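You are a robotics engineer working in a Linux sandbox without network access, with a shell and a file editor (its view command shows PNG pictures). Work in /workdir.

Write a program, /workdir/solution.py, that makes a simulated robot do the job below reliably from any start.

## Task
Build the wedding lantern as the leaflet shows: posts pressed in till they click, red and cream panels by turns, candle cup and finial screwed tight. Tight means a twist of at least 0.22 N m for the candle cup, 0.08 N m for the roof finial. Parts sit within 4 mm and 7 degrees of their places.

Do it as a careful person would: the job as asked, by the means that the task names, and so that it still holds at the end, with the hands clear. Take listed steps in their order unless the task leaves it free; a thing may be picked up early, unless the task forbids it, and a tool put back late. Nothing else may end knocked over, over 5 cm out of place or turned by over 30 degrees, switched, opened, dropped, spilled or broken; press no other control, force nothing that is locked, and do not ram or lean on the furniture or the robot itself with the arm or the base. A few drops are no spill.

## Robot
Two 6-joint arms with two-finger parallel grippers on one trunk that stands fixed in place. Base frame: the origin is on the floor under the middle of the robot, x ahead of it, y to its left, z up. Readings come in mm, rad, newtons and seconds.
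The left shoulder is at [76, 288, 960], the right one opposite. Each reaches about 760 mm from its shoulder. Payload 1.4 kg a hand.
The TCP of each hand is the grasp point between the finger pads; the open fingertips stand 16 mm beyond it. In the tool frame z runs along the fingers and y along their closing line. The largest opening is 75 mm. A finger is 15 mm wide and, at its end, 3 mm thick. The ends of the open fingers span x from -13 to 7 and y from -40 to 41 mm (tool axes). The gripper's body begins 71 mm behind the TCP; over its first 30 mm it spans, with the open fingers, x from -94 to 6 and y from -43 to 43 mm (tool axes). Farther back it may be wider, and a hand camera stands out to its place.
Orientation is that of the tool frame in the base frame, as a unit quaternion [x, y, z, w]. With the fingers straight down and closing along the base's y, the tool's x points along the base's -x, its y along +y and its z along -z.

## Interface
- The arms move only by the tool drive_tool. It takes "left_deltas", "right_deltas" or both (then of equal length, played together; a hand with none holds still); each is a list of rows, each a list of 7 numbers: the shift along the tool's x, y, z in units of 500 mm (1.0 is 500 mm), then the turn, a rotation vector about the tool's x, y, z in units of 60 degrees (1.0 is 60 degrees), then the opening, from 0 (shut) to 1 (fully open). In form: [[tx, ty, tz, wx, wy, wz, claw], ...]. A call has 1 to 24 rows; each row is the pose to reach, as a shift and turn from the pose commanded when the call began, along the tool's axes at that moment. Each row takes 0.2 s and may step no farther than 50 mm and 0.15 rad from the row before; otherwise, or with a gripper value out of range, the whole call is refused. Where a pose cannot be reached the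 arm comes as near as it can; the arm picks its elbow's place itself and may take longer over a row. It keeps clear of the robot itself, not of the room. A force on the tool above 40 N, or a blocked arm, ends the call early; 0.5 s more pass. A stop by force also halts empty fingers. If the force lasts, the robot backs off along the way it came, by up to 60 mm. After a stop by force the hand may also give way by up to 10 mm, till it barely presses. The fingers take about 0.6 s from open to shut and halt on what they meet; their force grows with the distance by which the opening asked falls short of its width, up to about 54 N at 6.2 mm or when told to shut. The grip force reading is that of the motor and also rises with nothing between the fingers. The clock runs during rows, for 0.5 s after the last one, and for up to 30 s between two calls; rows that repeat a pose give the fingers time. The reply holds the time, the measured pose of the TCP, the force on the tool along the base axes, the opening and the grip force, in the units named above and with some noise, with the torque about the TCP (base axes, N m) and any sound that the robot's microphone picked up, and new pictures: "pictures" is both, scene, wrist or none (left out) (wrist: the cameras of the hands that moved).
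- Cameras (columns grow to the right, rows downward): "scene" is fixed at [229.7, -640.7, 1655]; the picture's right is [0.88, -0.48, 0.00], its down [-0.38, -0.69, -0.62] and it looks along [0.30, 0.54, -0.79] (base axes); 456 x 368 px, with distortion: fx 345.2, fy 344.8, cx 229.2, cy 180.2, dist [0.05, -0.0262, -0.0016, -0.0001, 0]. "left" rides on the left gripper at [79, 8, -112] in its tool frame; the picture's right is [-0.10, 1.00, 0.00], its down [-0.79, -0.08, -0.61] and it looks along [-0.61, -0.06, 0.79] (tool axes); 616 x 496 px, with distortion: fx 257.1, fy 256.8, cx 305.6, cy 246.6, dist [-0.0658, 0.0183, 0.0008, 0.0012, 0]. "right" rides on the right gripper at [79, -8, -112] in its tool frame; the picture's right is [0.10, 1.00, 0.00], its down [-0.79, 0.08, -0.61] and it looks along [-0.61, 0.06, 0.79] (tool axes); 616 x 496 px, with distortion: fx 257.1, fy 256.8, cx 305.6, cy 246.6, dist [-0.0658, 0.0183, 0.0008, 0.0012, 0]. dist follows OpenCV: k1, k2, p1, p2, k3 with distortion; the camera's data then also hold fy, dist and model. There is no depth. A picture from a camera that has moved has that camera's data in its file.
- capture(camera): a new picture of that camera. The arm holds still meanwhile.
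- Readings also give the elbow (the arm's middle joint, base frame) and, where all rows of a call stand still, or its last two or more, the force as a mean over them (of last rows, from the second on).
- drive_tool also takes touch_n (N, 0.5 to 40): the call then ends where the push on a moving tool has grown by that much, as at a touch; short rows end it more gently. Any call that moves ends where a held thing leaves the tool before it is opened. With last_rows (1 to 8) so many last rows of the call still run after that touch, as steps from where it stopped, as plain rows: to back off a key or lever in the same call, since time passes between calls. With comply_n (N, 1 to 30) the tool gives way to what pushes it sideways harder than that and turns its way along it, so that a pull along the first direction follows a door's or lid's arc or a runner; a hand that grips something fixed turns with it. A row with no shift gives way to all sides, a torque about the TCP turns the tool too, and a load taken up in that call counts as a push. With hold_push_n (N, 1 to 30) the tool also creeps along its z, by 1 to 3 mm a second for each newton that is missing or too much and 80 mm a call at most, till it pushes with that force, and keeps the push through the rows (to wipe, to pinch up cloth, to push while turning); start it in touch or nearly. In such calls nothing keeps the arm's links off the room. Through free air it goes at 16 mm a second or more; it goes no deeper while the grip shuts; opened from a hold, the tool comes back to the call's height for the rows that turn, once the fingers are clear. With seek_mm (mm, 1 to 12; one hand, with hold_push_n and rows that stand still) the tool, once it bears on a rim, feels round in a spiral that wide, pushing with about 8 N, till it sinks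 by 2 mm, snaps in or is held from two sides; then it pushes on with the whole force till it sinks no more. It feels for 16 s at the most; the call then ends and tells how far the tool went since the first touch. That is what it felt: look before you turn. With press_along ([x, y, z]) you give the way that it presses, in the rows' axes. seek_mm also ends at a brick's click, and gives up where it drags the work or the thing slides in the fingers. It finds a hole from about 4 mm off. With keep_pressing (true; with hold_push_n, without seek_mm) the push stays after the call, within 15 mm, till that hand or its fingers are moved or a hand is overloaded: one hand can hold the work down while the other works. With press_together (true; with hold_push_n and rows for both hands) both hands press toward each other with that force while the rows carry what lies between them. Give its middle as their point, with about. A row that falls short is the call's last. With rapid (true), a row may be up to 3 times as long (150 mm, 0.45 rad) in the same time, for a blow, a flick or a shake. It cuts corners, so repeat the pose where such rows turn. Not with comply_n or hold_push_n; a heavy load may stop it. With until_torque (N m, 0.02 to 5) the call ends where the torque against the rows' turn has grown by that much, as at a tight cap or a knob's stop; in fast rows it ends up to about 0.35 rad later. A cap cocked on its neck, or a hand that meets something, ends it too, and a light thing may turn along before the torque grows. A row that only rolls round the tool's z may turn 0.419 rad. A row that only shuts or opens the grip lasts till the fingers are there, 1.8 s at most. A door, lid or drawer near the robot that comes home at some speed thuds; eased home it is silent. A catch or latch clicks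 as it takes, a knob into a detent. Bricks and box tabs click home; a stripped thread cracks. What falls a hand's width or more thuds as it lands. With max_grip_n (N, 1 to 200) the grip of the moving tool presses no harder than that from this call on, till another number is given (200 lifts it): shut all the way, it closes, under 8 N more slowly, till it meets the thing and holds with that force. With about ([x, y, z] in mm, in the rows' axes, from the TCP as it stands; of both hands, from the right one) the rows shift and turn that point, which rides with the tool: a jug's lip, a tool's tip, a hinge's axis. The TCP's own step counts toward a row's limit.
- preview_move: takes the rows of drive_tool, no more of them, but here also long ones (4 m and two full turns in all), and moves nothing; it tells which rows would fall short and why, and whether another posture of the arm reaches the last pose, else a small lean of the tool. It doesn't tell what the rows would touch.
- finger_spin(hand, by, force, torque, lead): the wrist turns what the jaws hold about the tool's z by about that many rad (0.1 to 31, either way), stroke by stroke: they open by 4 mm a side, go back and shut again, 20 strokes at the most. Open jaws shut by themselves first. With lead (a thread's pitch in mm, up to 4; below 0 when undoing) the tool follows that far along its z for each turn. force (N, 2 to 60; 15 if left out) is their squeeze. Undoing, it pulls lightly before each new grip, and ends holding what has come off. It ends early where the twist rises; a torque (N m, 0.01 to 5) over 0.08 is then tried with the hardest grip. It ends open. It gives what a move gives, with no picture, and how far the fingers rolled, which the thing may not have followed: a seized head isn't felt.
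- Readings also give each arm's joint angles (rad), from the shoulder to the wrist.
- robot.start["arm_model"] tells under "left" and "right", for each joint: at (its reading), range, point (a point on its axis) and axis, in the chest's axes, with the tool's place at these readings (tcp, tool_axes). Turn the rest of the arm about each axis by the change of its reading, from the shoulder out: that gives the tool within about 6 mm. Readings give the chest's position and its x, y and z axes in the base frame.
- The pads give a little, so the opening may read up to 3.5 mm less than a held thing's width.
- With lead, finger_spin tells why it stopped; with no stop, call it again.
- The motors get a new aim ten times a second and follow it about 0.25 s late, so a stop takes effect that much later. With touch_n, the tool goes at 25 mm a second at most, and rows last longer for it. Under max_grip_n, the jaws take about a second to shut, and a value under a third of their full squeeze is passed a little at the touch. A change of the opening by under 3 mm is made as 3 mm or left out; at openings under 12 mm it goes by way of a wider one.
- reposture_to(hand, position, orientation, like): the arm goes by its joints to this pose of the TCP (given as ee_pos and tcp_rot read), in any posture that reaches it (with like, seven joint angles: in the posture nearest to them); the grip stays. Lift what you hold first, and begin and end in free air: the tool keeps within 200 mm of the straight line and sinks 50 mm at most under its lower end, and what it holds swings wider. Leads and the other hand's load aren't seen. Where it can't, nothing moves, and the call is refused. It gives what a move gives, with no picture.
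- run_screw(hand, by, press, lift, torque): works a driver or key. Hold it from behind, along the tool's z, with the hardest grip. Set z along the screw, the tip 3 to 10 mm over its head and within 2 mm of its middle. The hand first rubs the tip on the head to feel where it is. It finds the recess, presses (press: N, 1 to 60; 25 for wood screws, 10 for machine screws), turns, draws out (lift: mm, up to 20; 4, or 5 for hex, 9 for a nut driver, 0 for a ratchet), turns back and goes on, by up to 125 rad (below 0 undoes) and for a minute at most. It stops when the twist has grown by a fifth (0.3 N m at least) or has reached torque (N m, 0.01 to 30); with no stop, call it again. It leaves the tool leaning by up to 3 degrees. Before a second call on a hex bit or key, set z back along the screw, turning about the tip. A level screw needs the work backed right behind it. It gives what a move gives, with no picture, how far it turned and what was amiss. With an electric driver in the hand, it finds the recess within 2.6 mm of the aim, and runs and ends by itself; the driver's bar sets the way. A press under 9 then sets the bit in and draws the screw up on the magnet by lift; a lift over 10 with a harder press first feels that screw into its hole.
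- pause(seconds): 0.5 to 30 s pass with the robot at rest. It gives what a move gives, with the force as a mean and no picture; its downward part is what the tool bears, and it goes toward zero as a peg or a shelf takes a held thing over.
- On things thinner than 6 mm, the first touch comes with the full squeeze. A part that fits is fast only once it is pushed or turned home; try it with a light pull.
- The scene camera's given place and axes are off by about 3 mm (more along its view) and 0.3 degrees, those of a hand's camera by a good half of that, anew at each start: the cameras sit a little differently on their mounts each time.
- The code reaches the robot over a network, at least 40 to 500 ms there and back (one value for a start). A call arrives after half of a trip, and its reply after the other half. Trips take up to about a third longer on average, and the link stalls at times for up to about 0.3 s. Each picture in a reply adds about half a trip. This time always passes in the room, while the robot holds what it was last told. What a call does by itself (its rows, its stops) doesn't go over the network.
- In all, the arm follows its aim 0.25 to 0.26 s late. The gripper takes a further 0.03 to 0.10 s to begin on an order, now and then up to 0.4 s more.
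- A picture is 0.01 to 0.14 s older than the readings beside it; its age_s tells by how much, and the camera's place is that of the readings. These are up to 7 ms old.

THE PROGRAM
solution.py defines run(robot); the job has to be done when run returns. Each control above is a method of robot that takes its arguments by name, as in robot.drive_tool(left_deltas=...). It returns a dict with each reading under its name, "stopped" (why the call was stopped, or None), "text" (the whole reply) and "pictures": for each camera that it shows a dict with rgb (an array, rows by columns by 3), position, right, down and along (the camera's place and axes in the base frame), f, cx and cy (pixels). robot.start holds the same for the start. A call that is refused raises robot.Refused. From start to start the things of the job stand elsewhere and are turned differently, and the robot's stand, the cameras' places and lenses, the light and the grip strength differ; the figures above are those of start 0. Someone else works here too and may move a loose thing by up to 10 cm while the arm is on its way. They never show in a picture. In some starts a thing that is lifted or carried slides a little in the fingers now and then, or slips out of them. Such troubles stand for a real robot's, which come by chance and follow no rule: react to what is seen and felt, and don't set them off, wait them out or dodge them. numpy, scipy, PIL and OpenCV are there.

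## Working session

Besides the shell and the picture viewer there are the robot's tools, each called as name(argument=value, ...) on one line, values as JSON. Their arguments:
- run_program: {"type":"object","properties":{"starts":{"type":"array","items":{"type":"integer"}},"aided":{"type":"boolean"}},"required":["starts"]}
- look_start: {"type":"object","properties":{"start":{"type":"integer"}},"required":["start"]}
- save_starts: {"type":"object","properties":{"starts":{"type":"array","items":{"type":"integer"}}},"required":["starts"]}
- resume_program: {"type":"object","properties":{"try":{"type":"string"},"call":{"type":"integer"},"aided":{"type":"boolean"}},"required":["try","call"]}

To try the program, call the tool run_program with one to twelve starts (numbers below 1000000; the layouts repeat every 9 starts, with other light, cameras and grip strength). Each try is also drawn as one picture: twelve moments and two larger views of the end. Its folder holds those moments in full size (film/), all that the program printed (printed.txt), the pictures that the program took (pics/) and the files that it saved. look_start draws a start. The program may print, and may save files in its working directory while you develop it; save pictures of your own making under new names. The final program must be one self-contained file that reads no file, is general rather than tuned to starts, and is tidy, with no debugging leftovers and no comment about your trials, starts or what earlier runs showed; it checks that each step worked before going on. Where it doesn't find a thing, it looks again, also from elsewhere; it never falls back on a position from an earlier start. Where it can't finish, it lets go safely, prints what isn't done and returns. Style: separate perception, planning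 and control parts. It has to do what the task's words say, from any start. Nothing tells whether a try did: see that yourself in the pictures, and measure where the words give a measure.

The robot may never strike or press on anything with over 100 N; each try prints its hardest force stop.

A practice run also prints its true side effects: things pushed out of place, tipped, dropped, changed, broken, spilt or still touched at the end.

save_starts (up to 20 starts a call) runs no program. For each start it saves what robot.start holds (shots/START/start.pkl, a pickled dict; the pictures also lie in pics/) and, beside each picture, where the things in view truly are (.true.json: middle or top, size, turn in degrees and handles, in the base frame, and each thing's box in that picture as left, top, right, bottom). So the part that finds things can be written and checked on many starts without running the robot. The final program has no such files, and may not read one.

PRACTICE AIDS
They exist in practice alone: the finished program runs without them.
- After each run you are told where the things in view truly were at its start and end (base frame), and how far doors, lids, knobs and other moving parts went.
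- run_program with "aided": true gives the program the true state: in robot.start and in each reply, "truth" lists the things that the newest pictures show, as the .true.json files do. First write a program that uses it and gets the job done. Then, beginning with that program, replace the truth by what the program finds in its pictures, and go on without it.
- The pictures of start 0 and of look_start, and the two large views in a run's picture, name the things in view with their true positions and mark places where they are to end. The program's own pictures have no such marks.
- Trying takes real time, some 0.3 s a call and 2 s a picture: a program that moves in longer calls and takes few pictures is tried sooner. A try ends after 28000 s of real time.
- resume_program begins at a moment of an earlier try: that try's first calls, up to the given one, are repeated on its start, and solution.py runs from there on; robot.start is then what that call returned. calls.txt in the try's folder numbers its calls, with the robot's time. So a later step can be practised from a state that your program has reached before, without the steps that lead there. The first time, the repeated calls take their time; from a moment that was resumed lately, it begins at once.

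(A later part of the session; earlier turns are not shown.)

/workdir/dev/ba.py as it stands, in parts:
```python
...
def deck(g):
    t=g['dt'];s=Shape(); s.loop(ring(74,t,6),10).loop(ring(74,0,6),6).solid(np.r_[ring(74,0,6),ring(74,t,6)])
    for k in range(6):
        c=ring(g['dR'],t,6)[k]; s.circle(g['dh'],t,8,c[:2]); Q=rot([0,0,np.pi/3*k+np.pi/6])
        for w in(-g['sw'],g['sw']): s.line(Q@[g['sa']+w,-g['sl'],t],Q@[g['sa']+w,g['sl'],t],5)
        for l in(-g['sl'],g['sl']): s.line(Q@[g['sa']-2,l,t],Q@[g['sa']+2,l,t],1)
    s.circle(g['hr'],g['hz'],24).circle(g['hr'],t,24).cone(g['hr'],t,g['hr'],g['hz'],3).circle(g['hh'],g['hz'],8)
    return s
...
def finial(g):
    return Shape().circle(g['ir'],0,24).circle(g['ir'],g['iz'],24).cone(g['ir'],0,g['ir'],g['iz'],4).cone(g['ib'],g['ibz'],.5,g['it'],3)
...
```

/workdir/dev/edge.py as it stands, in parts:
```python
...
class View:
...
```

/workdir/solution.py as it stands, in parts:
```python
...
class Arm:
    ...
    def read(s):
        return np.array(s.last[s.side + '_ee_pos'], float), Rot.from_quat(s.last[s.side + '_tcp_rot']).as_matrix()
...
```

View /workdir/view/a.png

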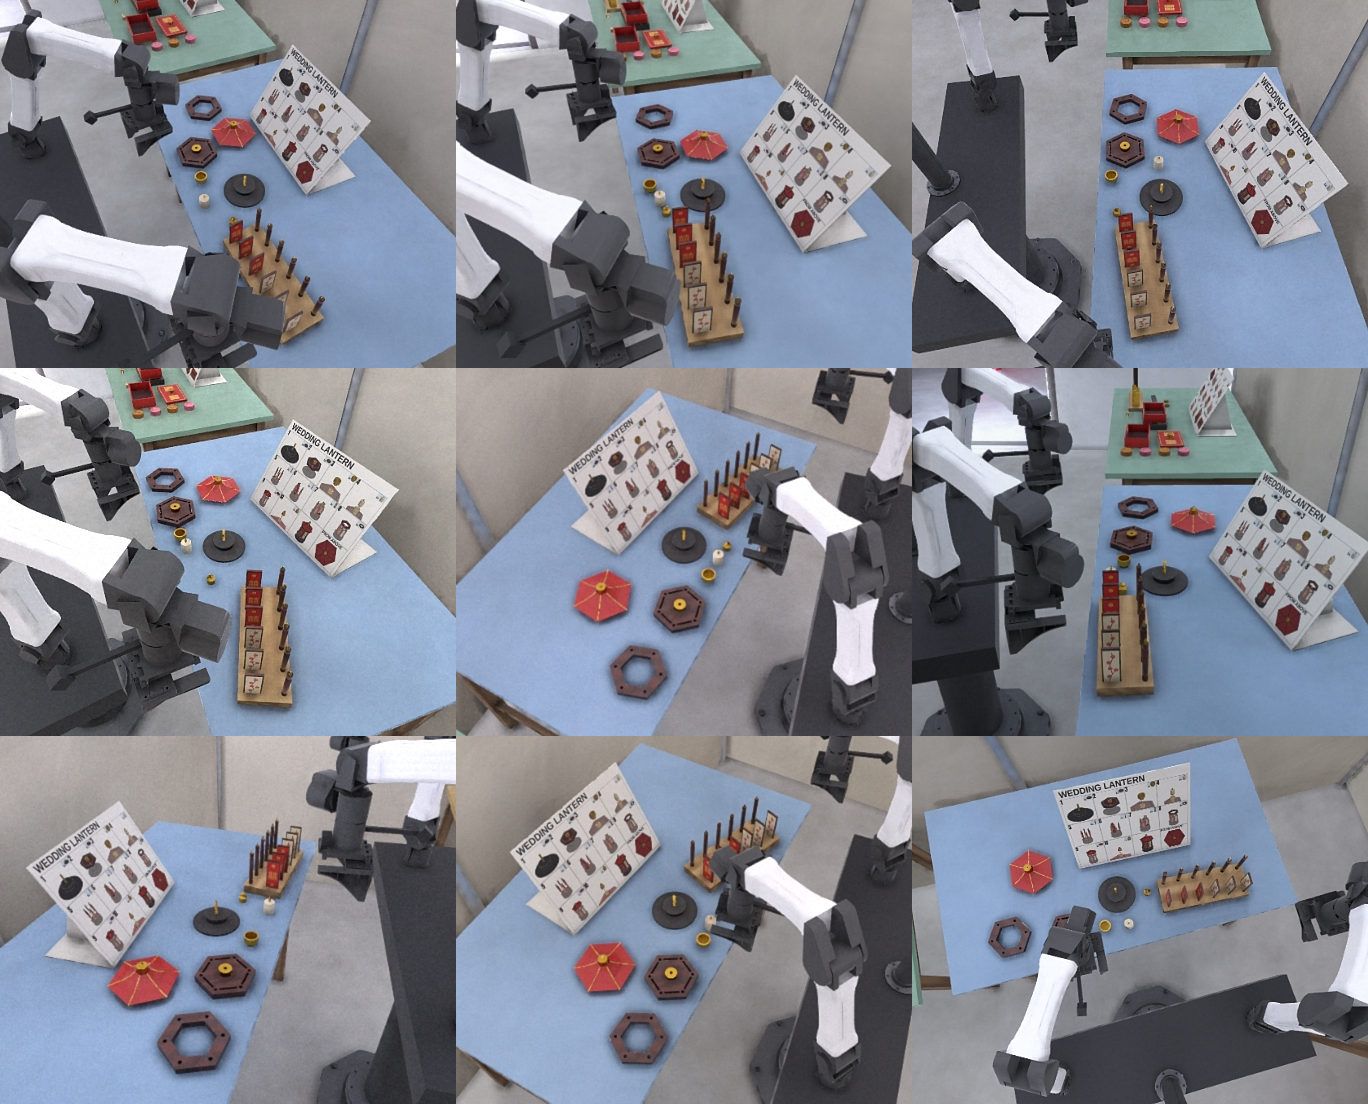

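View /workdir/view/b.png

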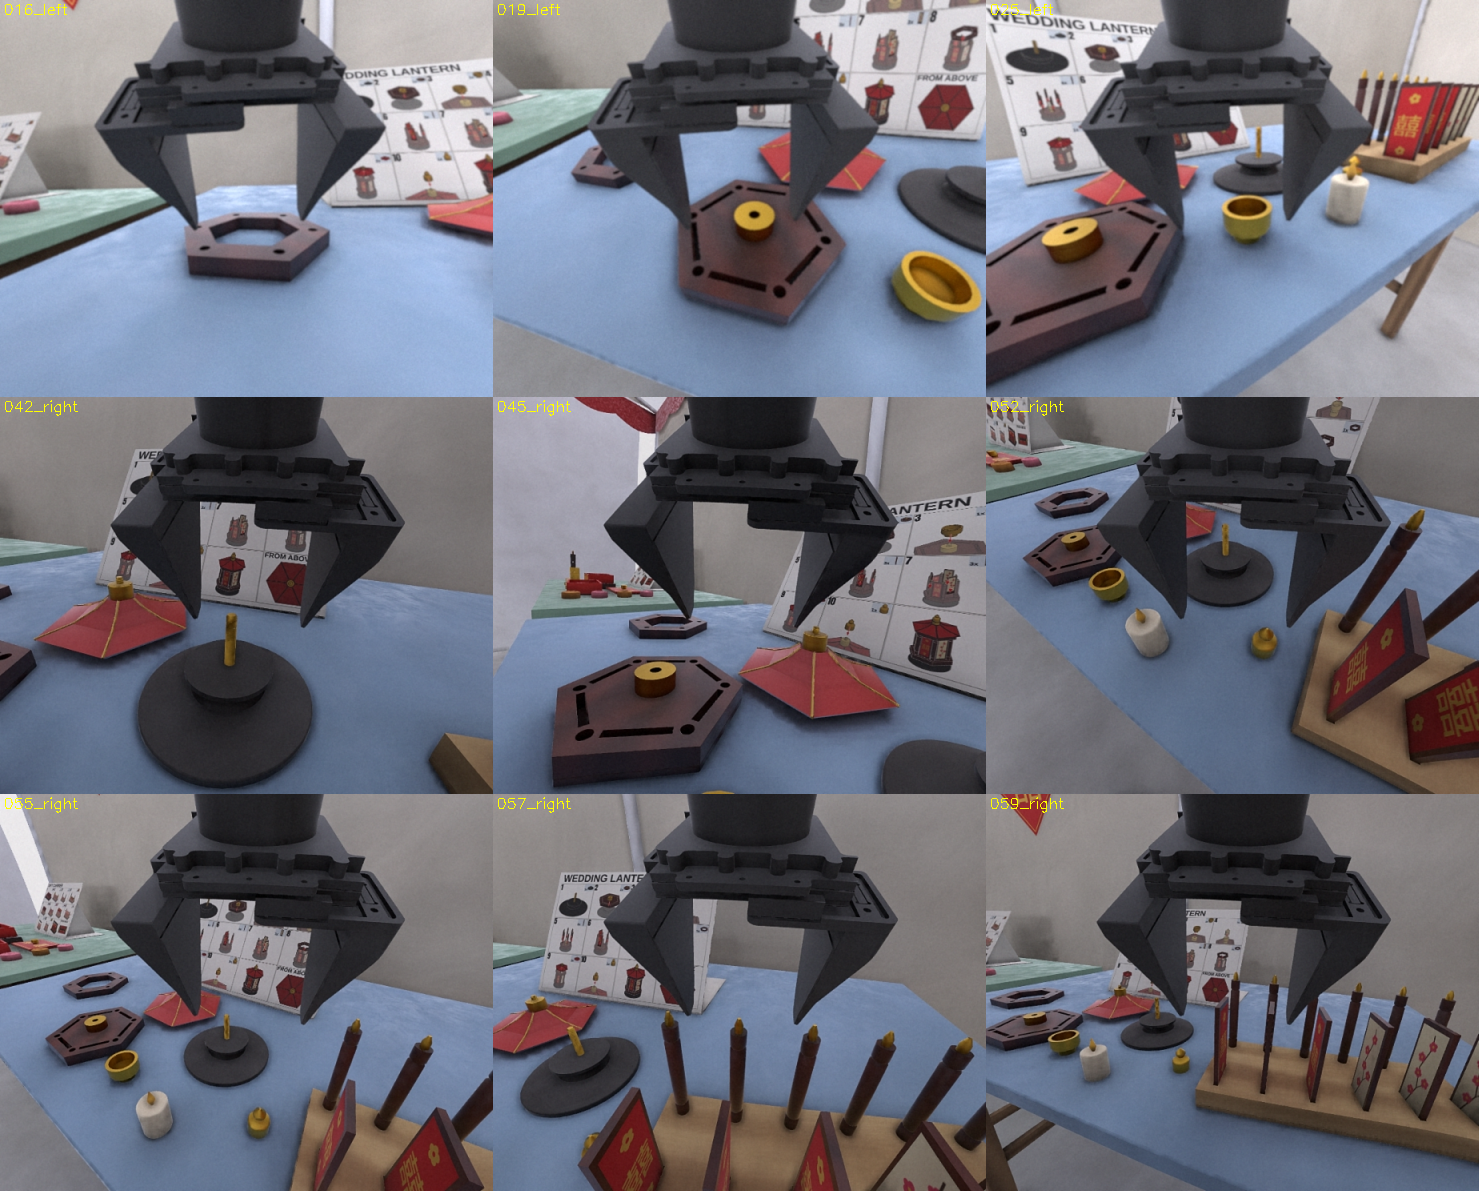

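```bash
mkdir -p /workdir/src; cd /workdir; python3 -c "
import pickle,numpy as np
cs,G,Pz=pickle.load(open('dev/ba.pkl','rb'))
print({k:round(float(x),2) for k,x in G.items()}); print({k:np.round(x,1).tolist() for k,x in Pz.items()})
l=pickle.load(open('runs/003_start0/log.pkl','rb'))
r=l[5]['reply']; print({k:v for k,v in r.items() if k not in('pictures','truth')}); print({k:v for k,v in r['pictures']['left'].items() if k!='rgb'})
for e in l[-42:]: print(np.round(e['p'],1), np.round(np.array(e['reply']['right_ee_pos'])-e['p'],1), end=' | ')
"
cat > src/a_geometry.py <<'EOF'
"""Builds the wedding lantern: deck, candle cup, candle, posts, panels, crown, roof and finial.

The readings of the arms are off by degrees, so one Kalman filter holds the errors of the
arms and cameras together with the poses of all parts, and every picture refines it by fitting
the parts' edges. Units are mm, rad and N. Poses are 4 x 4 matrices; twists are (turn, shift).
"""
import itertools

import cv2
import numpy as np
from scipy.linalg import block_diag
from scipy.spatial import ConvexHull
from scipy.spatial.transform import Rotation

# ======================================================================================
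# Geometry
# ======================================================================================

DEG = np.pi / 180
X, Y, Z = np.eye(3)


def turn(vector):
    """The rotation matrix of a rotation vector."""
    return cv2.Rodrigues(np.asarray(vector, float))[0]


def turn_vector(matrix):
    return Rotation.from_matrix(matrix[:3, :3]).as_rotvec()


def pose(rotation=np.eye(3), place=(0, 0, 0)):
    result = np.eye(4)
    result[:3, :3], result[:3, 3] = rotation, place
    return result


def level(x=0.0, y=0.0, z=0.0, yaw=0.0):
    """An upright pose."""
    return pose(turn(Z * yaw), (x, y, z))


def shifted(start, shift):
    return pose(start[:3, :3], start[:3, 3] + shift)


def inverse(transform):
    back = transform[:3, :3].T
    return pose(back, -back @ transform[:3, 3])


def apply(transform, points):
    return np.asarray(points, float) @ transform[:3, :3].T + transform[:3, 3]


def adjoint(transform):
    """Carries a twist from the axes of a pose to those of its parent."""
    rotation = transform[:3, :3]
    result = np.zeros((6, 6))
    result[:3, :3] = result[3:, 3:] = rotation
    result[3:, :3] = np.cross(transform[:3, 3], rotation.T).T
    return result


def between(first, second, share):
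    """The pose at a share of the straight way from one pose to another."""
    step = inverse(first) @ second
    return first @ pose(turn(turn_vector(step) * share), step[:3, 3] * share)


def unit(vectors):
    return vectors / np.maximum(np.linalg.norm(vectors, axis=-1, keepdims=True), 1e-12)


def wrap(angle, period=2 * np.pi):
    return (angle + period / 2) % period - period / 2


def yaw_of(transform):
    return np.arctan2(transform[1, 0], transform[0, 0])


def tilt_of(transform):
    return np.arccos(np.clip(transform[2, 2], -1, 1))


def ring(radius, z, count=20):
    angles = np.arange(count) * 2 * np.pi / count
    return np.c_[radius * np.cos(angles), radius * np.sin(angles), np.full(count, float(z))]


def box(xs, ys, zs):
    return np.array(list(itertools.product(xs, ys, zs)), float)


# ======================================================================================
# Arm kinematics
# ======================================================================================

SIDES = ("left", "right")
SHOULDER = {"left": np.array([60.0, 300, 960]), "right": np.array([60.0, -300, 960])}
MIRROR = {"left": -1, "right": 1}
JOINT_LOW = np.array([-2.583, -1.536, 0.45, -1.536, 0.035, -2.059])
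JOINT_HIGH = np.array([3.019, 2.059, 3.054, 1.536, 3.107, 2.059])
SHOULDER_STEP, UPPER_ARM, FOREARM, WRIST_STEP = 20.0, 264.0, (245.0, 60.0), 74.0
TCP_FROM_WRIST = np.array([44.0, 0, 166.3])
TOOL_IN_FLANGE = turn(Y * np.pi / 2)
FULL_OPENING = 75.0


def joint_frames(side, angles):
    """The frames of the six joints and of the tool, and the joints' axes."""
    mirror = MIRROR[side]
    chain = ((SHOULDER[side], Z * mirror, 0), (X * SHOULDER_STEP, Y, 0),
             (Z * UPPER_ARM, Y, np.pi / 2), ((FOREARM[0], 0, FOREARM[1]), Y, 0),
             (X * WRIST_STEP, -Z * mirror, np.pi / 2), ((0, 0, 0), X * mirror, 0))
    frame, frames, axes = np.eye(4), [], []
    for (step, axis, zero), angle in zip(chain, angles):
        frame = frame @ pose(turn(axis * (angle - zero)), step)
        frames.append(frame)
        axes.append(frame[:3, :3] @ axis)
    frames.append(frame @ pose(TOOL_IN_FLANGE, TOOL_IN_FLANGE @ TCP_FROM_WRIST))
    return np.array(frames), np.array(axes)


def tool_pose(side, angles):
    return joint_frames(side, angles)[0][-1]


def joint_angles(side, tool):
    """The elbow-up joint angles for a tool pose, or None where it is too far away."""
    mirror = MIRROR[side]
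    wrist = apply(tool, -TCP_FROM_WRIST) - SHOULDER[side]
    azimuth = np.arctan2(wrist[1], wrist[0])
    flange = turn(-Z * azimuth) @ tool[:3, :3] @ TOOL_IN_FLANGE.T
    dip = np.arctan2(-flange[2, 0], flange[0, 0])
    swing = np.arcsin(np.clip(flange[1, 0], -1, 1))
    rest = (turn(Y * dip) @ turn(Z * swing)).T @ flange
    out = np.hypot(wrist[0], wrist[1]) - SHOULDER_STEP - WRIST_STEP * np.cos(dip)
    up = wrist[2] + WRIST_STEP * np.sin(dip)
    forearm = np.hypot(*FOREARM)
    cosine = (out ** 2 + up ** 2 - UPPER_ARM ** 2 - forearm ** 2) / (2 * UPPER_ARM * forearm)
    if abs(cosine) > 1:
        return None
    bend = np.arccos(cosine)
    lean = np.arctan2(out, up) - np.arctan2(forearm * np.sin(bend), UPPER_ARM + forearm * cosine)
    elbow = bend + np.arctan2(FOREARM[1], FOREARM[0])
    return np.array([mirror * azimuth, lean, elbow, dip - lean - elbow + np.pi / 2,
                     np.pi / 2 - mirror * swing, mirror * np.arctan2(rest[2, 1], rest[1, 1])])


def joint_margin(angles):
    """How far the nearest joint is from its limit."""
    if angles is None:
        return -1.0
    return min((angles - JOINT_LOW).min(), (JOINT_HIGH - angles).min())


def hand_pose(place, heading, pitch):
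    """A tool pose with a level closing line and the fingers pitched from down toward a heading."""
    return pose(turn(Z * heading) @ turn(Y * (np.pi - pitch)), place)


def bearing(side, place):
    """The direction from a shoulder to a place."""
    return np.arctan2(place[1] - SHOULDER[side][1], place[0] - SHOULDER[side][0])


EOF
cat > src/b_shapes.py <<'EOF'
# ======================================================================================
# Shapes of the parts and of the robot
# ======================================================================================

TABLE_Z = 740.0
FOOT_TOP, STUD_TOP = 30.0, 71.0
DECK_TOP, HUB_TOP, HOLE_RING, SLOT_RING = 18.0, 33.0, 58.0, 50.23
CUP_TOP, CUP_FLOOR = 29.0, 17.0
POST_FOOT, POST_SHOULDER, POST_TOP = 12.0, 117.0, 128.0
PANEL_TOP, SLOT_DEPTH = 116.0, 12.0
CROWN_TOP = 16.0
ROOF_HUB_TOP, ROOF_STUD_TOP = 55.5, 64.0
RACK_TOP = 26.0


class Shape:
    """What a thing looks like (edges, outlines of cones, coloured spots) and the room it takes."""

    def __init__(self, period=0.0):
        self.period = period            # the turn after which it looks the same; 0 if round
        self.edges, self.cones, self.spots, self.solids = [], [], [], []
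        self.cloud, self.middle, self.radius = np.zeros((0, 3)), np.zeros(3), 0.0

    def line(self, start, end, count, dark=0):
        """A straight edge; dark is 1 where its left side, seen from above, is the darker one."""
        start, end = np.array(start, float), np.array(end, float)
        for share in np.arange(1, count + 1) / (count + 1):
            self.edges.append(np.r_[start + share * (end - start), unit(end - start), dark])
        return self

    def loop(self, corners, count, dark=0):
        for start, end in zip(corners, np.roll(corners, -1, 0)):
            self.line(start, end, count, dark)
        return self

    def circle(self, radius, z, count, middle=(0, 0), dark=0):
        for x, y, _ in ring(1, 0, count):
            self.edges.append([middle[0] + radius * x, middle[1] + radius * y, z, -y, x, 0, dark])
        return self

    def cone(self, low_radius, low, high_radius, high, count):
        self.cones.append((low_radius, low, high_radius, high, count))
        sides = 12 if max(low_radius, high_radius) < 8 else 24
        return self.solid(np.r_[ring(low_radius, low, sides), ring(high_radius, high, sides)])

    def solid(self, corners):
        """A convex body, kept as its planes and as points along its ridges."""
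        corners = np.array(corners, float)
        hull = ConvexHull(corners)
        self.solids.append(np.unique(np.round(hull.equations, 5), axis=0))
        points = [corners]
        for face, (triangle, others) in enumerate(zip(hull.simplices, hull.neighbors)):
            for corner, other in enumerate(others):
                if other > face and hull.equations[face, :3] @ hull.equations[other, :3] < 0.999:
                    start, end = corners[np.delete(triangle, corner)]
                    points.append(np.linspace(start, end, int(np.linalg.norm(end - start) / 8) + 2))
        cloud = np.vstack([self.cloud] + points)
        self.cloud = cloud[np.unique(np.round(cloud / 3), axis=0, return_index=True)[1]]
        self.middle = (cloud.min(0) + cloud.max(0)) / 2
        self.radius = np.linalg.norm(cloud - self.middle, axis=1).max()
        return self

    def paint(self, colour, points):
        """Spots that show a colour from wherever the thing is seen."""
        self.spots.append((colour, np.array(points, float).reshape(-1, 3)))
        return self

    def outline(self, eye):
        """Rows of point, direction and dark side for the edges as seen from a place."""
        rows = list(self.edges)
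        for low_radius, low, high_radius, high, count in self.cones:
            slope = (high_radius - low_radius) / (high - low)
            cosine = (low_radius + slope * (eye[2] - low)) / max(np.hypot(eye[0], eye[1]), 1e-6)
            for sign in (-1, 1) if abs(cosine) < 1 else ():
                angle = np.arctan2(eye[1], eye[0]) + sign * np.arccos(cosine)
                outward = np.array([np.cos(angle), np.sin(angle), 0])
                start, end = outward * low_radius + Z * low, outward * high_radius + Z * high
                rows += Shape().line(start, end, count).edges
        return np.array(rows)

    def hides(self, eye, points, grown, spare):
        """Which points lie behind this shape, grown a little, by more than a spare distance."""
        lengths = np.linalg.norm(points - eye, axis=1)
        rays = (points - eye) / lengths[:, None]
        hidden = np.zeros(len(points), bool)
        near = np.linalg.norm(np.cross(rays, self.middle - eye), axis=1) < self.radius + grown
        for planes in self.solids if near.any() else ():
            slopes = rays[near] @ planes[:, :3].T
            cuts = (grown - planes[:, :3] @ eye - planes[:, 3]) / np.where(slopes, slopes, 1e-9)
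            enters = np.where(slopes < 0, cuts, 0).max(1)
            leaves = np.where(slopes >= 0, cuts, np.inf).min(1)
            hidden[near] |= (enters < leaves) & (enters < lengths[near] - spare)
        return hidden

    def distance(self, points, limit):
        """The least distance of the points from this shape, up to a limit; below 0 inside it."""
        points = points[np.linalg.norm(points - self.middle, axis=1) < self.radius + limit]
        if not len(points):
            return limit
        return min([limit] + [(points @ planes[:, :3].T + planes[:, 3]).max(1).min()
                              for planes in self.solids])


def foot_shape():
    shape = Shape().circle(69, 4, 48).circle(69, 0, 48)
    shape.solid(np.r_[ring(68.8, 0, 48), ring(68.8, 4, 48), ring(28, 12, 48)])
    shape.circle(34, FOOT_TOP, 32).circle(34, 26, 32).cone(34, 26, 34, FOOT_TOP, 1)
    shape.cone(27, 12, 27, 26, 0).cone(4, FOOT_TOP, 4, STUD_TOP, 8)
    shape.circle(4, STUD_TOP, 8).circle(4, FOOT_TOP, 8)
    shape.paint("grey", ring(60, 5, 12)).paint("grey", ring(22, FOOT_TOP, 6))
    return shape.paint("brass", [Z * 45, Z * 60]).paint("table", ring(84, 0, 12))


def deck_shape():
    shape = Shape(np.pi / 3).loop(ring(74, DECK_TOP, 6), 10).loop(ring(74, 0, 6), 8)
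    shape.solid(np.r_[ring(74, 0, 6), ring(74, DECK_TOP, 6)])
    for index, hole in enumerate(ring(HOLE_RING, 0, 6)):
        shape.circle(4.4, DECK_TOP, 8, hole, dark=1)
        slot = apply(slot_pose(index), box((-2.8, 2.8), (-20.5, 20.5), [SLOT_DEPTH]))
        shape.line(slot[2], slot[3], 6, 1).line(slot[1], slot[0], 6, 1)
    shape.circle(16.2, HUB_TOP, 24).circle(16.2, DECK_TOP, 24).circle(4.4, HUB_TOP, 8, dark=1)
    shape.cone(16.2, DECK_TOP, 16.2, HUB_TOP, 3)
    shape.paint("dark wood", ring(58, DECK_TOP, 12)).paint("dark wood", ring(38, DECK_TOP, 6))
    return shape.paint("brass", ring(10, HUB_TOP, 6)).paint("table", ring(92, 0, 12))


def hole_pose(index):
    """Where a post sits in the deck."""
    return level(yaw=index * np.pi / 3) @ level(HOLE_RING, 0, DECK_TOP - POST_FOOT)


def slot_pose(index):
    """Where a panel sits in the deck; its x points outward."""
    return level(yaw=(index + 0.5) * np.pi / 3) @ level(SLOT_RING, 0, DECK_TOP - SLOT_DEPTH)


def cup_shape():
    shape = Shape().circle(20, CUP_TOP, 32).circle(16.2, CUP_TOP, 32).circle(20, 12, 32)
    shape.cone(20, 12, 20, CUP_TOP, 4).circle(12, 0, 20).cone(12, 0, 12, 12, 1)
    shape.paint("brass", ring(15, 26, 8)).paint("brass", Z * 18)
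    return shape.paint("table", ring(36, 14, 8))


def candle_shape():
    shape = Shape().circle(15.5, 0, 24).circle(15.5, 39, 24).cone(15.5, 0, 15.5, 39, 6)
    shape.cone(4, 44, 0.8, 57, 2)
    shape.paint("white", np.r_[ring(9, 10, 4), ring(9, 24, 4)])
    return shape.paint("table", ring(40, 15, 8))


def finial_shape():
    shape = Shape().circle(12, 0, 24).circle(12, 15, 24).cone(12, 0, 12, 15, 4)
    shape.cone(6.8, 25, 0.5, 34.5, 3).cone(5, 15, 6.8, 25, 0)
    shape.paint("brass", ring(7, 9, 6)).paint("brass", Z * 22)
    return shape.paint("table", ring(24, 6, 8))


def post_shape():
    shape = Shape().cone(6.3, POST_FOOT, 6.3, POST_SHOULDER, 16)
    shape.circle(6.3, POST_FOOT, 10).circle(6.3, POST_SHOULDER, 10)
    shape.cone(3.6, POST_SHOULDER, 1.3, POST_TOP, 2).circle(1.3, POST_TOP, 6)
    shape.cone(1.3, 0, 3.6, POST_FOOT, 2)
    return shape.paint("dark wood", np.outer(np.linspace(25, 105, 6), Z))


def panel_shape(colour):
    corners = box((-2.5, 2.5), (-20, 20), (0, PANEL_TOP))
    shape = Shape(np.pi).solid(corners).loop(corners[[1, 5, 7, 3]], 3).loop(corners[[0, 4, 6, 2]], 3)
    for low in (0, 2, 4, 6):
        shape.line(corners[low], corners[low + 1], 12)
    return shape.paint(colour, box([0], (-10, 10), (35, 55, 80, 100)))


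def crown_shape():
    outer, inner = ring(74, 0, 6), ring(46, 0, 6)
    shape = Shape(np.pi / 3).loop(outer, 8).loop(outer + Z * CROWN_TOP, 10)
    shape.loop(inner, 5).loop(inner + Z * CROWN_TOP, 8)
    for index, hole in enumerate(ring(HOLE_RING, 0, 6)):
        shape.circle(4.3, CROWN_TOP, 8, hole, dark=1)
        wall = np.r_[outer[[index - 1, index]], inner[[index - 1, index]]]
        shape.solid(np.r_[wall, wall + Z * CROWN_TOP])
    shape.paint("dark wood", ring(56, 12, 12)).paint("table", ring(14, 8, 5))
    return shape.paint("table", ring(92, 0, 12))


def roof_shape():
    rim, eaves, waist, neck = ring(84, 9, 6), ring(84, 12.5, 6), ring(52, 21, 6), ring(14, 39, 6)
    shape = Shape(np.pi / 3).loop(eaves, 10).solid(np.r_[rim, eaves, waist]).solid(np.r_[waist, neck])
    shape.circle(13, ROOF_HUB_TOP, 20).circle(13, 39, 20).cone(13, 39, 13, ROOF_HUB_TOP, 4)
    shape.cone(3.3, ROOF_HUB_TOP, 3.3, ROOF_STUD_TOP, 2).circle(3.3, ROOF_STUD_TOP, 8)
    shape.solid(np.r_[ring(44, 0, 6), ring(44, 9, 6)])
    shape.paint("red", ring(62, 17, 13)).paint("red", ring(38, 26, 7))
    return shape.paint("brass", ring(5, 50, 3)).paint("table", ring(98, 4, 12))


def rack_shape():
    corners = box((-155, 155), (-60, 60), (0, RACK_TOP))
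    shape = Shape(2 * np.pi).solid(corners).loop(corners[[1, 5, 7, 3]], 14).loop(corners[[0, 4, 6, 2]], 10)
    for low in (0, 2, 4, 6):
        shape.line(corners[low], corners[low + 1], 2)
    shape.paint("light wood", box(np.linspace(-148, 148, 9), (-53, 10, 54), [RACK_TOP]))
    shape.paint("table", box(np.linspace(-140, 140, 5), (-85, 85), [10]))
    shape.paint("table", box((-180, 180), (-40, 0, 40), [10]))
    for index in range(6):
        shape.paint("dark wood", apply(post_in_rack(index), [Z * 90]))
        shape.paint("red" if index < 3 else "white", apply(panel_in_rack(index), [Z * 95]))
    return shape


def post_in_rack(index):
    return level(54 * index - 135, 44, RACK_TOP - POST_FOOT)


def panel_in_rack(index):
    return level(54 * index - 135, -27, 5)


def gripper_shape(width):
    """The fingers at an opening, the gripper's body and its camera, in the tool frame."""
    shape = Shape()
    finger = np.array([[5, 0, 16], [-5, 0, 16], [5, 3, 16], [-5, 3, 16], [-20, 0, 0], [8, 8, -5],
                       [10, 0, -66], [10, 22, -62], [-42, 0, -42], [-42, 12, -42]], float)
    root = box((-42, 12), (0, 24), (-80, -58))
    for sign in (-1, 1):
        for part in (finger, root):
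            shape.solid((part + Y * width / 2) * [1, sign, 1])
    return shape.solid(box((-94, 14), (-45, 45), (-105, -68))).solid(box((-80, -8), (-36, 36), (-190, -105)))


CAMERA_SHAPE = Shape().solid(box((68, 108), (-28, 28), (-142, -106))).solid(box((-10, 80), (-14, 14), (-160, -130)))
LINK_SHAPES = {1: Shape().solid(box((-42, 42), (-42, 42), (-40, UPPER_ARM + 40))),
               2: Shape().solid(box((-40, FOREARM[0] + 35), (-40, 40), (-10, FOREARM[1] + 40))),
               3: Shape().solid(box((-35, WRIST_STEP + 38), (-45, 45), (-45, 75)))}


EOF
cat > dev/build.py <<'EOF'
import glob,sys,os
def source(): return ''.join(open(f).read() for f in sorted(glob.glob('/workdir/src/*.py'))).rstrip()+'\n'
if __name__=='__main__':
    s=source(); open('/workdir/dev/sol.py','w').write(s)
    if len(sys.argv)>1:
        if sys.argv[1]!='final': s+=''.join('\n\n'+open('/workdir/dev/'+f+'.py').read() for f in sys.argv[1:])
        open('/workdir/solution.py','w').write(s)
EOF
python3 dev/build.py; cd dev; cat > t.py <<'EOF'
from sol import *
import pickle
from edge import View
l=[e for e in pickle.load(open('../runs/004_start0/log.pkl','rb')) if e['reply'].get('pictures')]
ims=[]
for e in l:
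  r=e['reply']; s=e['side']
  if s not in r['pictures']: continue
  v=View(r['pictures'][s]); E=pose(Rotation.from_quat(r[s+'_tcp_rot']).as_matrix(),r[s+'_ee_pos']); M=inverse(E)@v.T
  q=np.delete(r[s+'_joint angles'],2)
  print(s,r[s+'_width'],np.round(M[:3,3],1),np.round(turn_vector(M),4),np.round((tool_pose(s,q)-E)[:3,3],1),np.abs(joint_angles(s,E)-q).max().round(4))
  g=gripper_shape(r[s+'_width']); uv=np.stack(np.meshgrid(np.arange(616),np.arange(496)),-1).reshape(-1,2)
  m=g.hides(M[:3,3],apply(M,v.rays(uv)*500),0,0).reshape(496,616)
  im=(255*(v.rgb[...,::-1]/255.)**.6).astype(np.uint8).copy(); cv2.drawContours(im,cv2.findContours(m.astype(np.uint8),cv2.RETR_LIST,cv2.CHAIN_APPROX_NONE)[0],-1,(0,255,0),1)
  ims.append(im[::-1,::-1][:330,90:530])
print(len(ims)); ims=ims[:4]+ims[-4:]
cv2.imwrite('../view/a.png',np.vstack([np.hstack(ims[:4]),np.hstack(ims[4:])]))
EOF
python3 t.py
```

```text
{'dt': 17.9, 'dR': 58.1, 'dh': 4.39, 'sw': 2.98, 'sl': 20.51, 'sa': 50.31, 'hr': 15.95, 'hz': 33.0, 'hh': 4.53, 'ct': 16.26, 'ci': 46.22, 'ch': 4.34, 'cR': 58.07, 'fr': 68.79, 'fz': 3.94, 'ur': 34.03, 'uz': 29.95, 'uz0': 29.91, 'sr': 3.88, 'sz': 71.43, 'kr': 19.84, 'ki': 16.02, 'kz': 29.02, 'kz1': 12.23, 'kn': 12.32, 'nr': 15.42, 'nz': 38.79, 'nf': 57.19, 'ir': 11.96, 'iz': 15.43, 'ib': 8.23, 'ibz': 25.93, 'it': 34.64, 'rR': 84.22, 'rz': 12.81, 'rz0': 12.81, 'rm': 52.0, 'rmz': 21.0, 'rh': 12.89, 'rhz': 55.46, 'rhz0': 39.17, 'rs': 3.62, 'rsz': 63.91, 'kx': 154.95, 'ky0': -59.33, 'ky1': 60.63, 'kt': 25.89, 'pp': 43.51, 'pr': 6.42, 'pz': 131.08, 'pt': 142.34, 'pb': 4.69, 'qq': -27.23, 'qz': 120.89, 'qw': 20.01, 'qt': 2.58}
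{'deck': [533.0, 154.0, -98.0], 'crown': [661.2, 360.0, -97.8], 'foot': [598.5, -68.1, 0.0], 'cup': [492.4, 35.2, 0.0], 'candle': [459.1, -56.5, 0.0], 'finial': [505.2, -158.7, 0.0], 'roof': [677.6, 80.0, -96.9], 'rack': [501.1, -361.1, -90.7]}
{'stopped': None, 'text': "time_s: 9.4\nleft_ee_pos: [770.0, 70.9, 961.5]\nleft_tcp_rot: [0.118, 0.756, -0.099, 0.636]\nleft_wrist_force: [0.9, -0.6, -0.2]\nleft_moment: [0.04, 0.0, 0.01]\nleft_width: 75.0\nleft_grasp_force: 0.1\nleft_joint angles: [0.312, 1.189, 0.0, 0.672, -0.117, 1.573, 0.0]\nleft_elbow: [311.9, 217.9, 1057.9]\nright_ee_pos: [229.4, -494.9, 1027.1]\nright_tcp_rot: [0.001, 1.0, -0.005, 0.0]\nright_wrist_force: [1.0, -0.1, 0.4]\nright_moment: [-0.03, 0.01, -0.02]\nright_width: 75.0\nright_grasp_force: 0.0\nright_joint angles: [-0.737, 0.072, 0.0, 1.562, 1.499, 1.578, -0.735]\nright_elbow: [88.8, -326.0, 1223.1]\nleft joints allow a turn about the tool's z of: [1.92, -1.92]\nchest position: [-0.0, -0.1, 959.9]\nchest axes: [[1.0, 0.0, 0.0], [0.0, 1.0, 0.0], [0.0, 0.0, 1.0]]", 'time_s': 9.4, 'left_ee_pos': [770.0, 70.9, 961.5], 'left_tcp_rot': [0.118, 0.756, -0.099, 0.636], 'left_wrist_force': [0.9, -0.6, -0.2], 'left_moment': [0.04, 0.0, 0.01], 'left_width': 75.0, 'left_grasp_force': 0.1, 'left_joint angles': [0.312, 1.189, 0.0, 0.672, -0.117, 1.573, 0.0], 'left_elbow': [311.9, 217.9, 1057.9], 'right_ee_pos': [229.4, -494.9, 1027.1], 'right_tcp_rot': [0.001, 1.0, -0.005, 0.0], 'right_wrist_force': [1.0, -0.1, 0.4], 'right_moment': [-0.03, 0.01, -0.02], 'right_width': 75.0, 'right_grasp_force': 0.0, 'right_joint angles': [-0.737, 0.072, 0.0, 1.562, 1.499, 1.578, -0.735], 'right_elbow': [88.8, -326.0, 1223.1], "left joints allow a turn about the tool's z of": [1.92, -1.92], 'chest position': [-0.0, -0.1, 959.9], 'chest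 axes': [[1.0, 0.0, 0.0], [0.0, 1.0, 0.0], [0.0, 0.0, 1.0]]}
{'position': array([654.6, 115.7, 902.3]), 'right': array([0.3208, 0.942 , 0.0983]), 'down': array([-0.4721,  0.0691,  0.8789]), 'along': array([ 0.8212, -0.3283,  0.4669]), 'f': 257.1, 'cx': 305.6, 'cy': 246.6, 'fy': 256.8, 'dist': array([-0.0658,  0.0183,  0.0008,  0.0012,  0.    ]), 'model': 'radial', 'age_s': 0.042}
[581. -70. 900.] [ 0.2  0.3 -0.3] | [582. -70. 900.] [-0.3  0.5 -0.1] | [583. -70. 900.] [-0.6  0.3 -0.1] | [584. -70. 900.] [-0.8 -0.2 -0.8] | [585. -70. 900.] [-0.9  0.2  0.2] | [586. -70. 900.] [-0.6  0.1  0.1] | [585. -70. 900.] [-0.7 -0.3 -1.1] | [584. -70. 900.] [-0.7  0.1 -1.4] | [583. -70. 900.] [-1.6 -0.8 -1.8] | [582. -70. 900.] [-0.6 -0.8 -2. ] | [581. -70. 900.] [-1.3 -0.5 -1.8] | [580. -70. 900.] [-1.6 -0.9 -2.1] | [579. -70. 900.] [-0.7 -0.4 -1.8] | [578. -70. 900.] [-0.9 -0.4 -1.2] | [578. -69. 900.] [-1.  -1.2 -1.4] | [578. -68. 900.] [-0.8 -0.2 -0.6] | [578. -67. 900.] [-0.5 -0.2  0.6] | [578. -66. 900.] [0.5 0.2 0.6] | [578. -65. 900.] [-0.2  0.2  0.5] | [578. -64. 900.] [-0.4  0.6  0.8] | [578. -65. 900.] [-0.2  1.2  0.8] | [578. -66. 900.] [-0.8  0.6 -0.7] | [578. -67. 900.] [-1.1 -0.1 -1.5] | [578. -68. 900.] [-1.3  0.3 -1.4] | [578. -69. 900.] [-1.3  1.2 -1.7] | [578. -70. 900.] [-1.4  0.4 -2.3] | [578. -71. 900.] [-1.1 -0.3 -1.5] | [578. -72. 900.] [-0.8  0.8 -0.9] | [578. -72. 901.] [-1.2  0.2 -1.5] | [578. -72. 902.] [-0.2  0.4  0.1] | [578. -72. 903.] [ 0.3  0.7 -0.1] | [578. -72. 904.] [ 0.4  0.  -0.9] | [578. -72. 905.] [ 0.1  0.8 -0.8] | [578. -72. 906.] [0.8 0.6 0.2] | [578. -72. 905.] [-0.8 -0.1 -1.5] | [578. -72. 904.] [-1.3 -0.4 -1.7] | [578. -72. 903.] [-0.6 -0.2 -0.1] | [578. -72. 902.] [-1.3 -0.6 -1.4] | [578. -72. 901.] [-0.8 -0.6 -0.7] | [578. -72. 900.] [-0.4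 -0.1 -0.3] | [578. -72. 899.] [-1.2 -0.2 -0.8] | [578. -72. 898.] [-0.8  0.3  0.1] | left 75.0 [  79.6    7.4 -112. ] [-0.4971 -0.5505  1.6013] [-0.3  0.2  0.7] 0.0021
left 41.0 [  79.5    7.3 -112. ] [-0.4964 -0.5497  1.6013] [-0.   0.1 -0. ] 0.0012
left 13.0 [  79.7    7.5 -111.8] [-0.4977 -0.5509  1.6022] [0.  0.1 0.9] 0.0011
left 0.0 [  79.7    7.4 -111.9] [-0.4978 -0.5509  1.6021] [0.  0.  0.9] 0.0011
right 75.0 [  79.2   -7.1 -112.3] [-0.5331 -0.4852  1.4158] [-0.3 -0.2  0.3] 0.0025
right 41.0 [  79.4   -7.1 -112.3] [-0.5344 -0.4868  1.4155] [-0.4  0.1 -0.5] 0.0024
right 13.0 [  79.2   -6.8 -112.6] [-0.5317 -0.4871  1.4168] [-0.5 -0.1 -0.5] 0.0041
right 0.0 [  79.2   -6.8 -112.5] [-0.5316 -0.4871  1.4168] [-0.4 -0.1 -0.5] 0.0042
right 38.0 [  79.3   -6.9 -112.2] [-0.5322 -0.4872  1.417 ] [ 0.4 -0.2 -0.4] 0.0029
right 38.0 [  79.4   -7.4 -112.3] [-0.535  -0.4865  1.4156] [ 0.1 -0.8  0.4] 0.0018
right 7.2 [  79.1   -7.  -112.6] [-0.5334 -0.4863  1.4166] [ 0.4 -0.1  0.7] 0.0014
right 7.2 [  79.7   -6.9 -111.9] [-0.5344 -0.4877  1.4153] [-0.  -0.1 -0.4] 0.0028
right 7.2 [  79.4   -7.3 -112.2] [-0.5357 -0.487   1.4153] [0.2 0.2 0.5] 0.0029
right 7.2 [  79.5   -7.2 -112.3] [-0.5331 -0.4867  1.4148] [-0.4  0.3 -0.6] 0.0021
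right 7.2 [  79.3   -7.3 -112.2] [-0.5348 -0.4851  1.417 ] [ 0.  -0.2  0.2] 0.0013
right 37.2 [  79.1   -7.3 -112.3] [-0.5343 -0.4849  1.4167] [-0.6  0.5 -0.4] 0.0031
right 37.2 [  79.4   -7.3 -112.2] [-0.5348 -0.4882  1.416 ] [0.2 0.3 0.8] 0.0034
17
```

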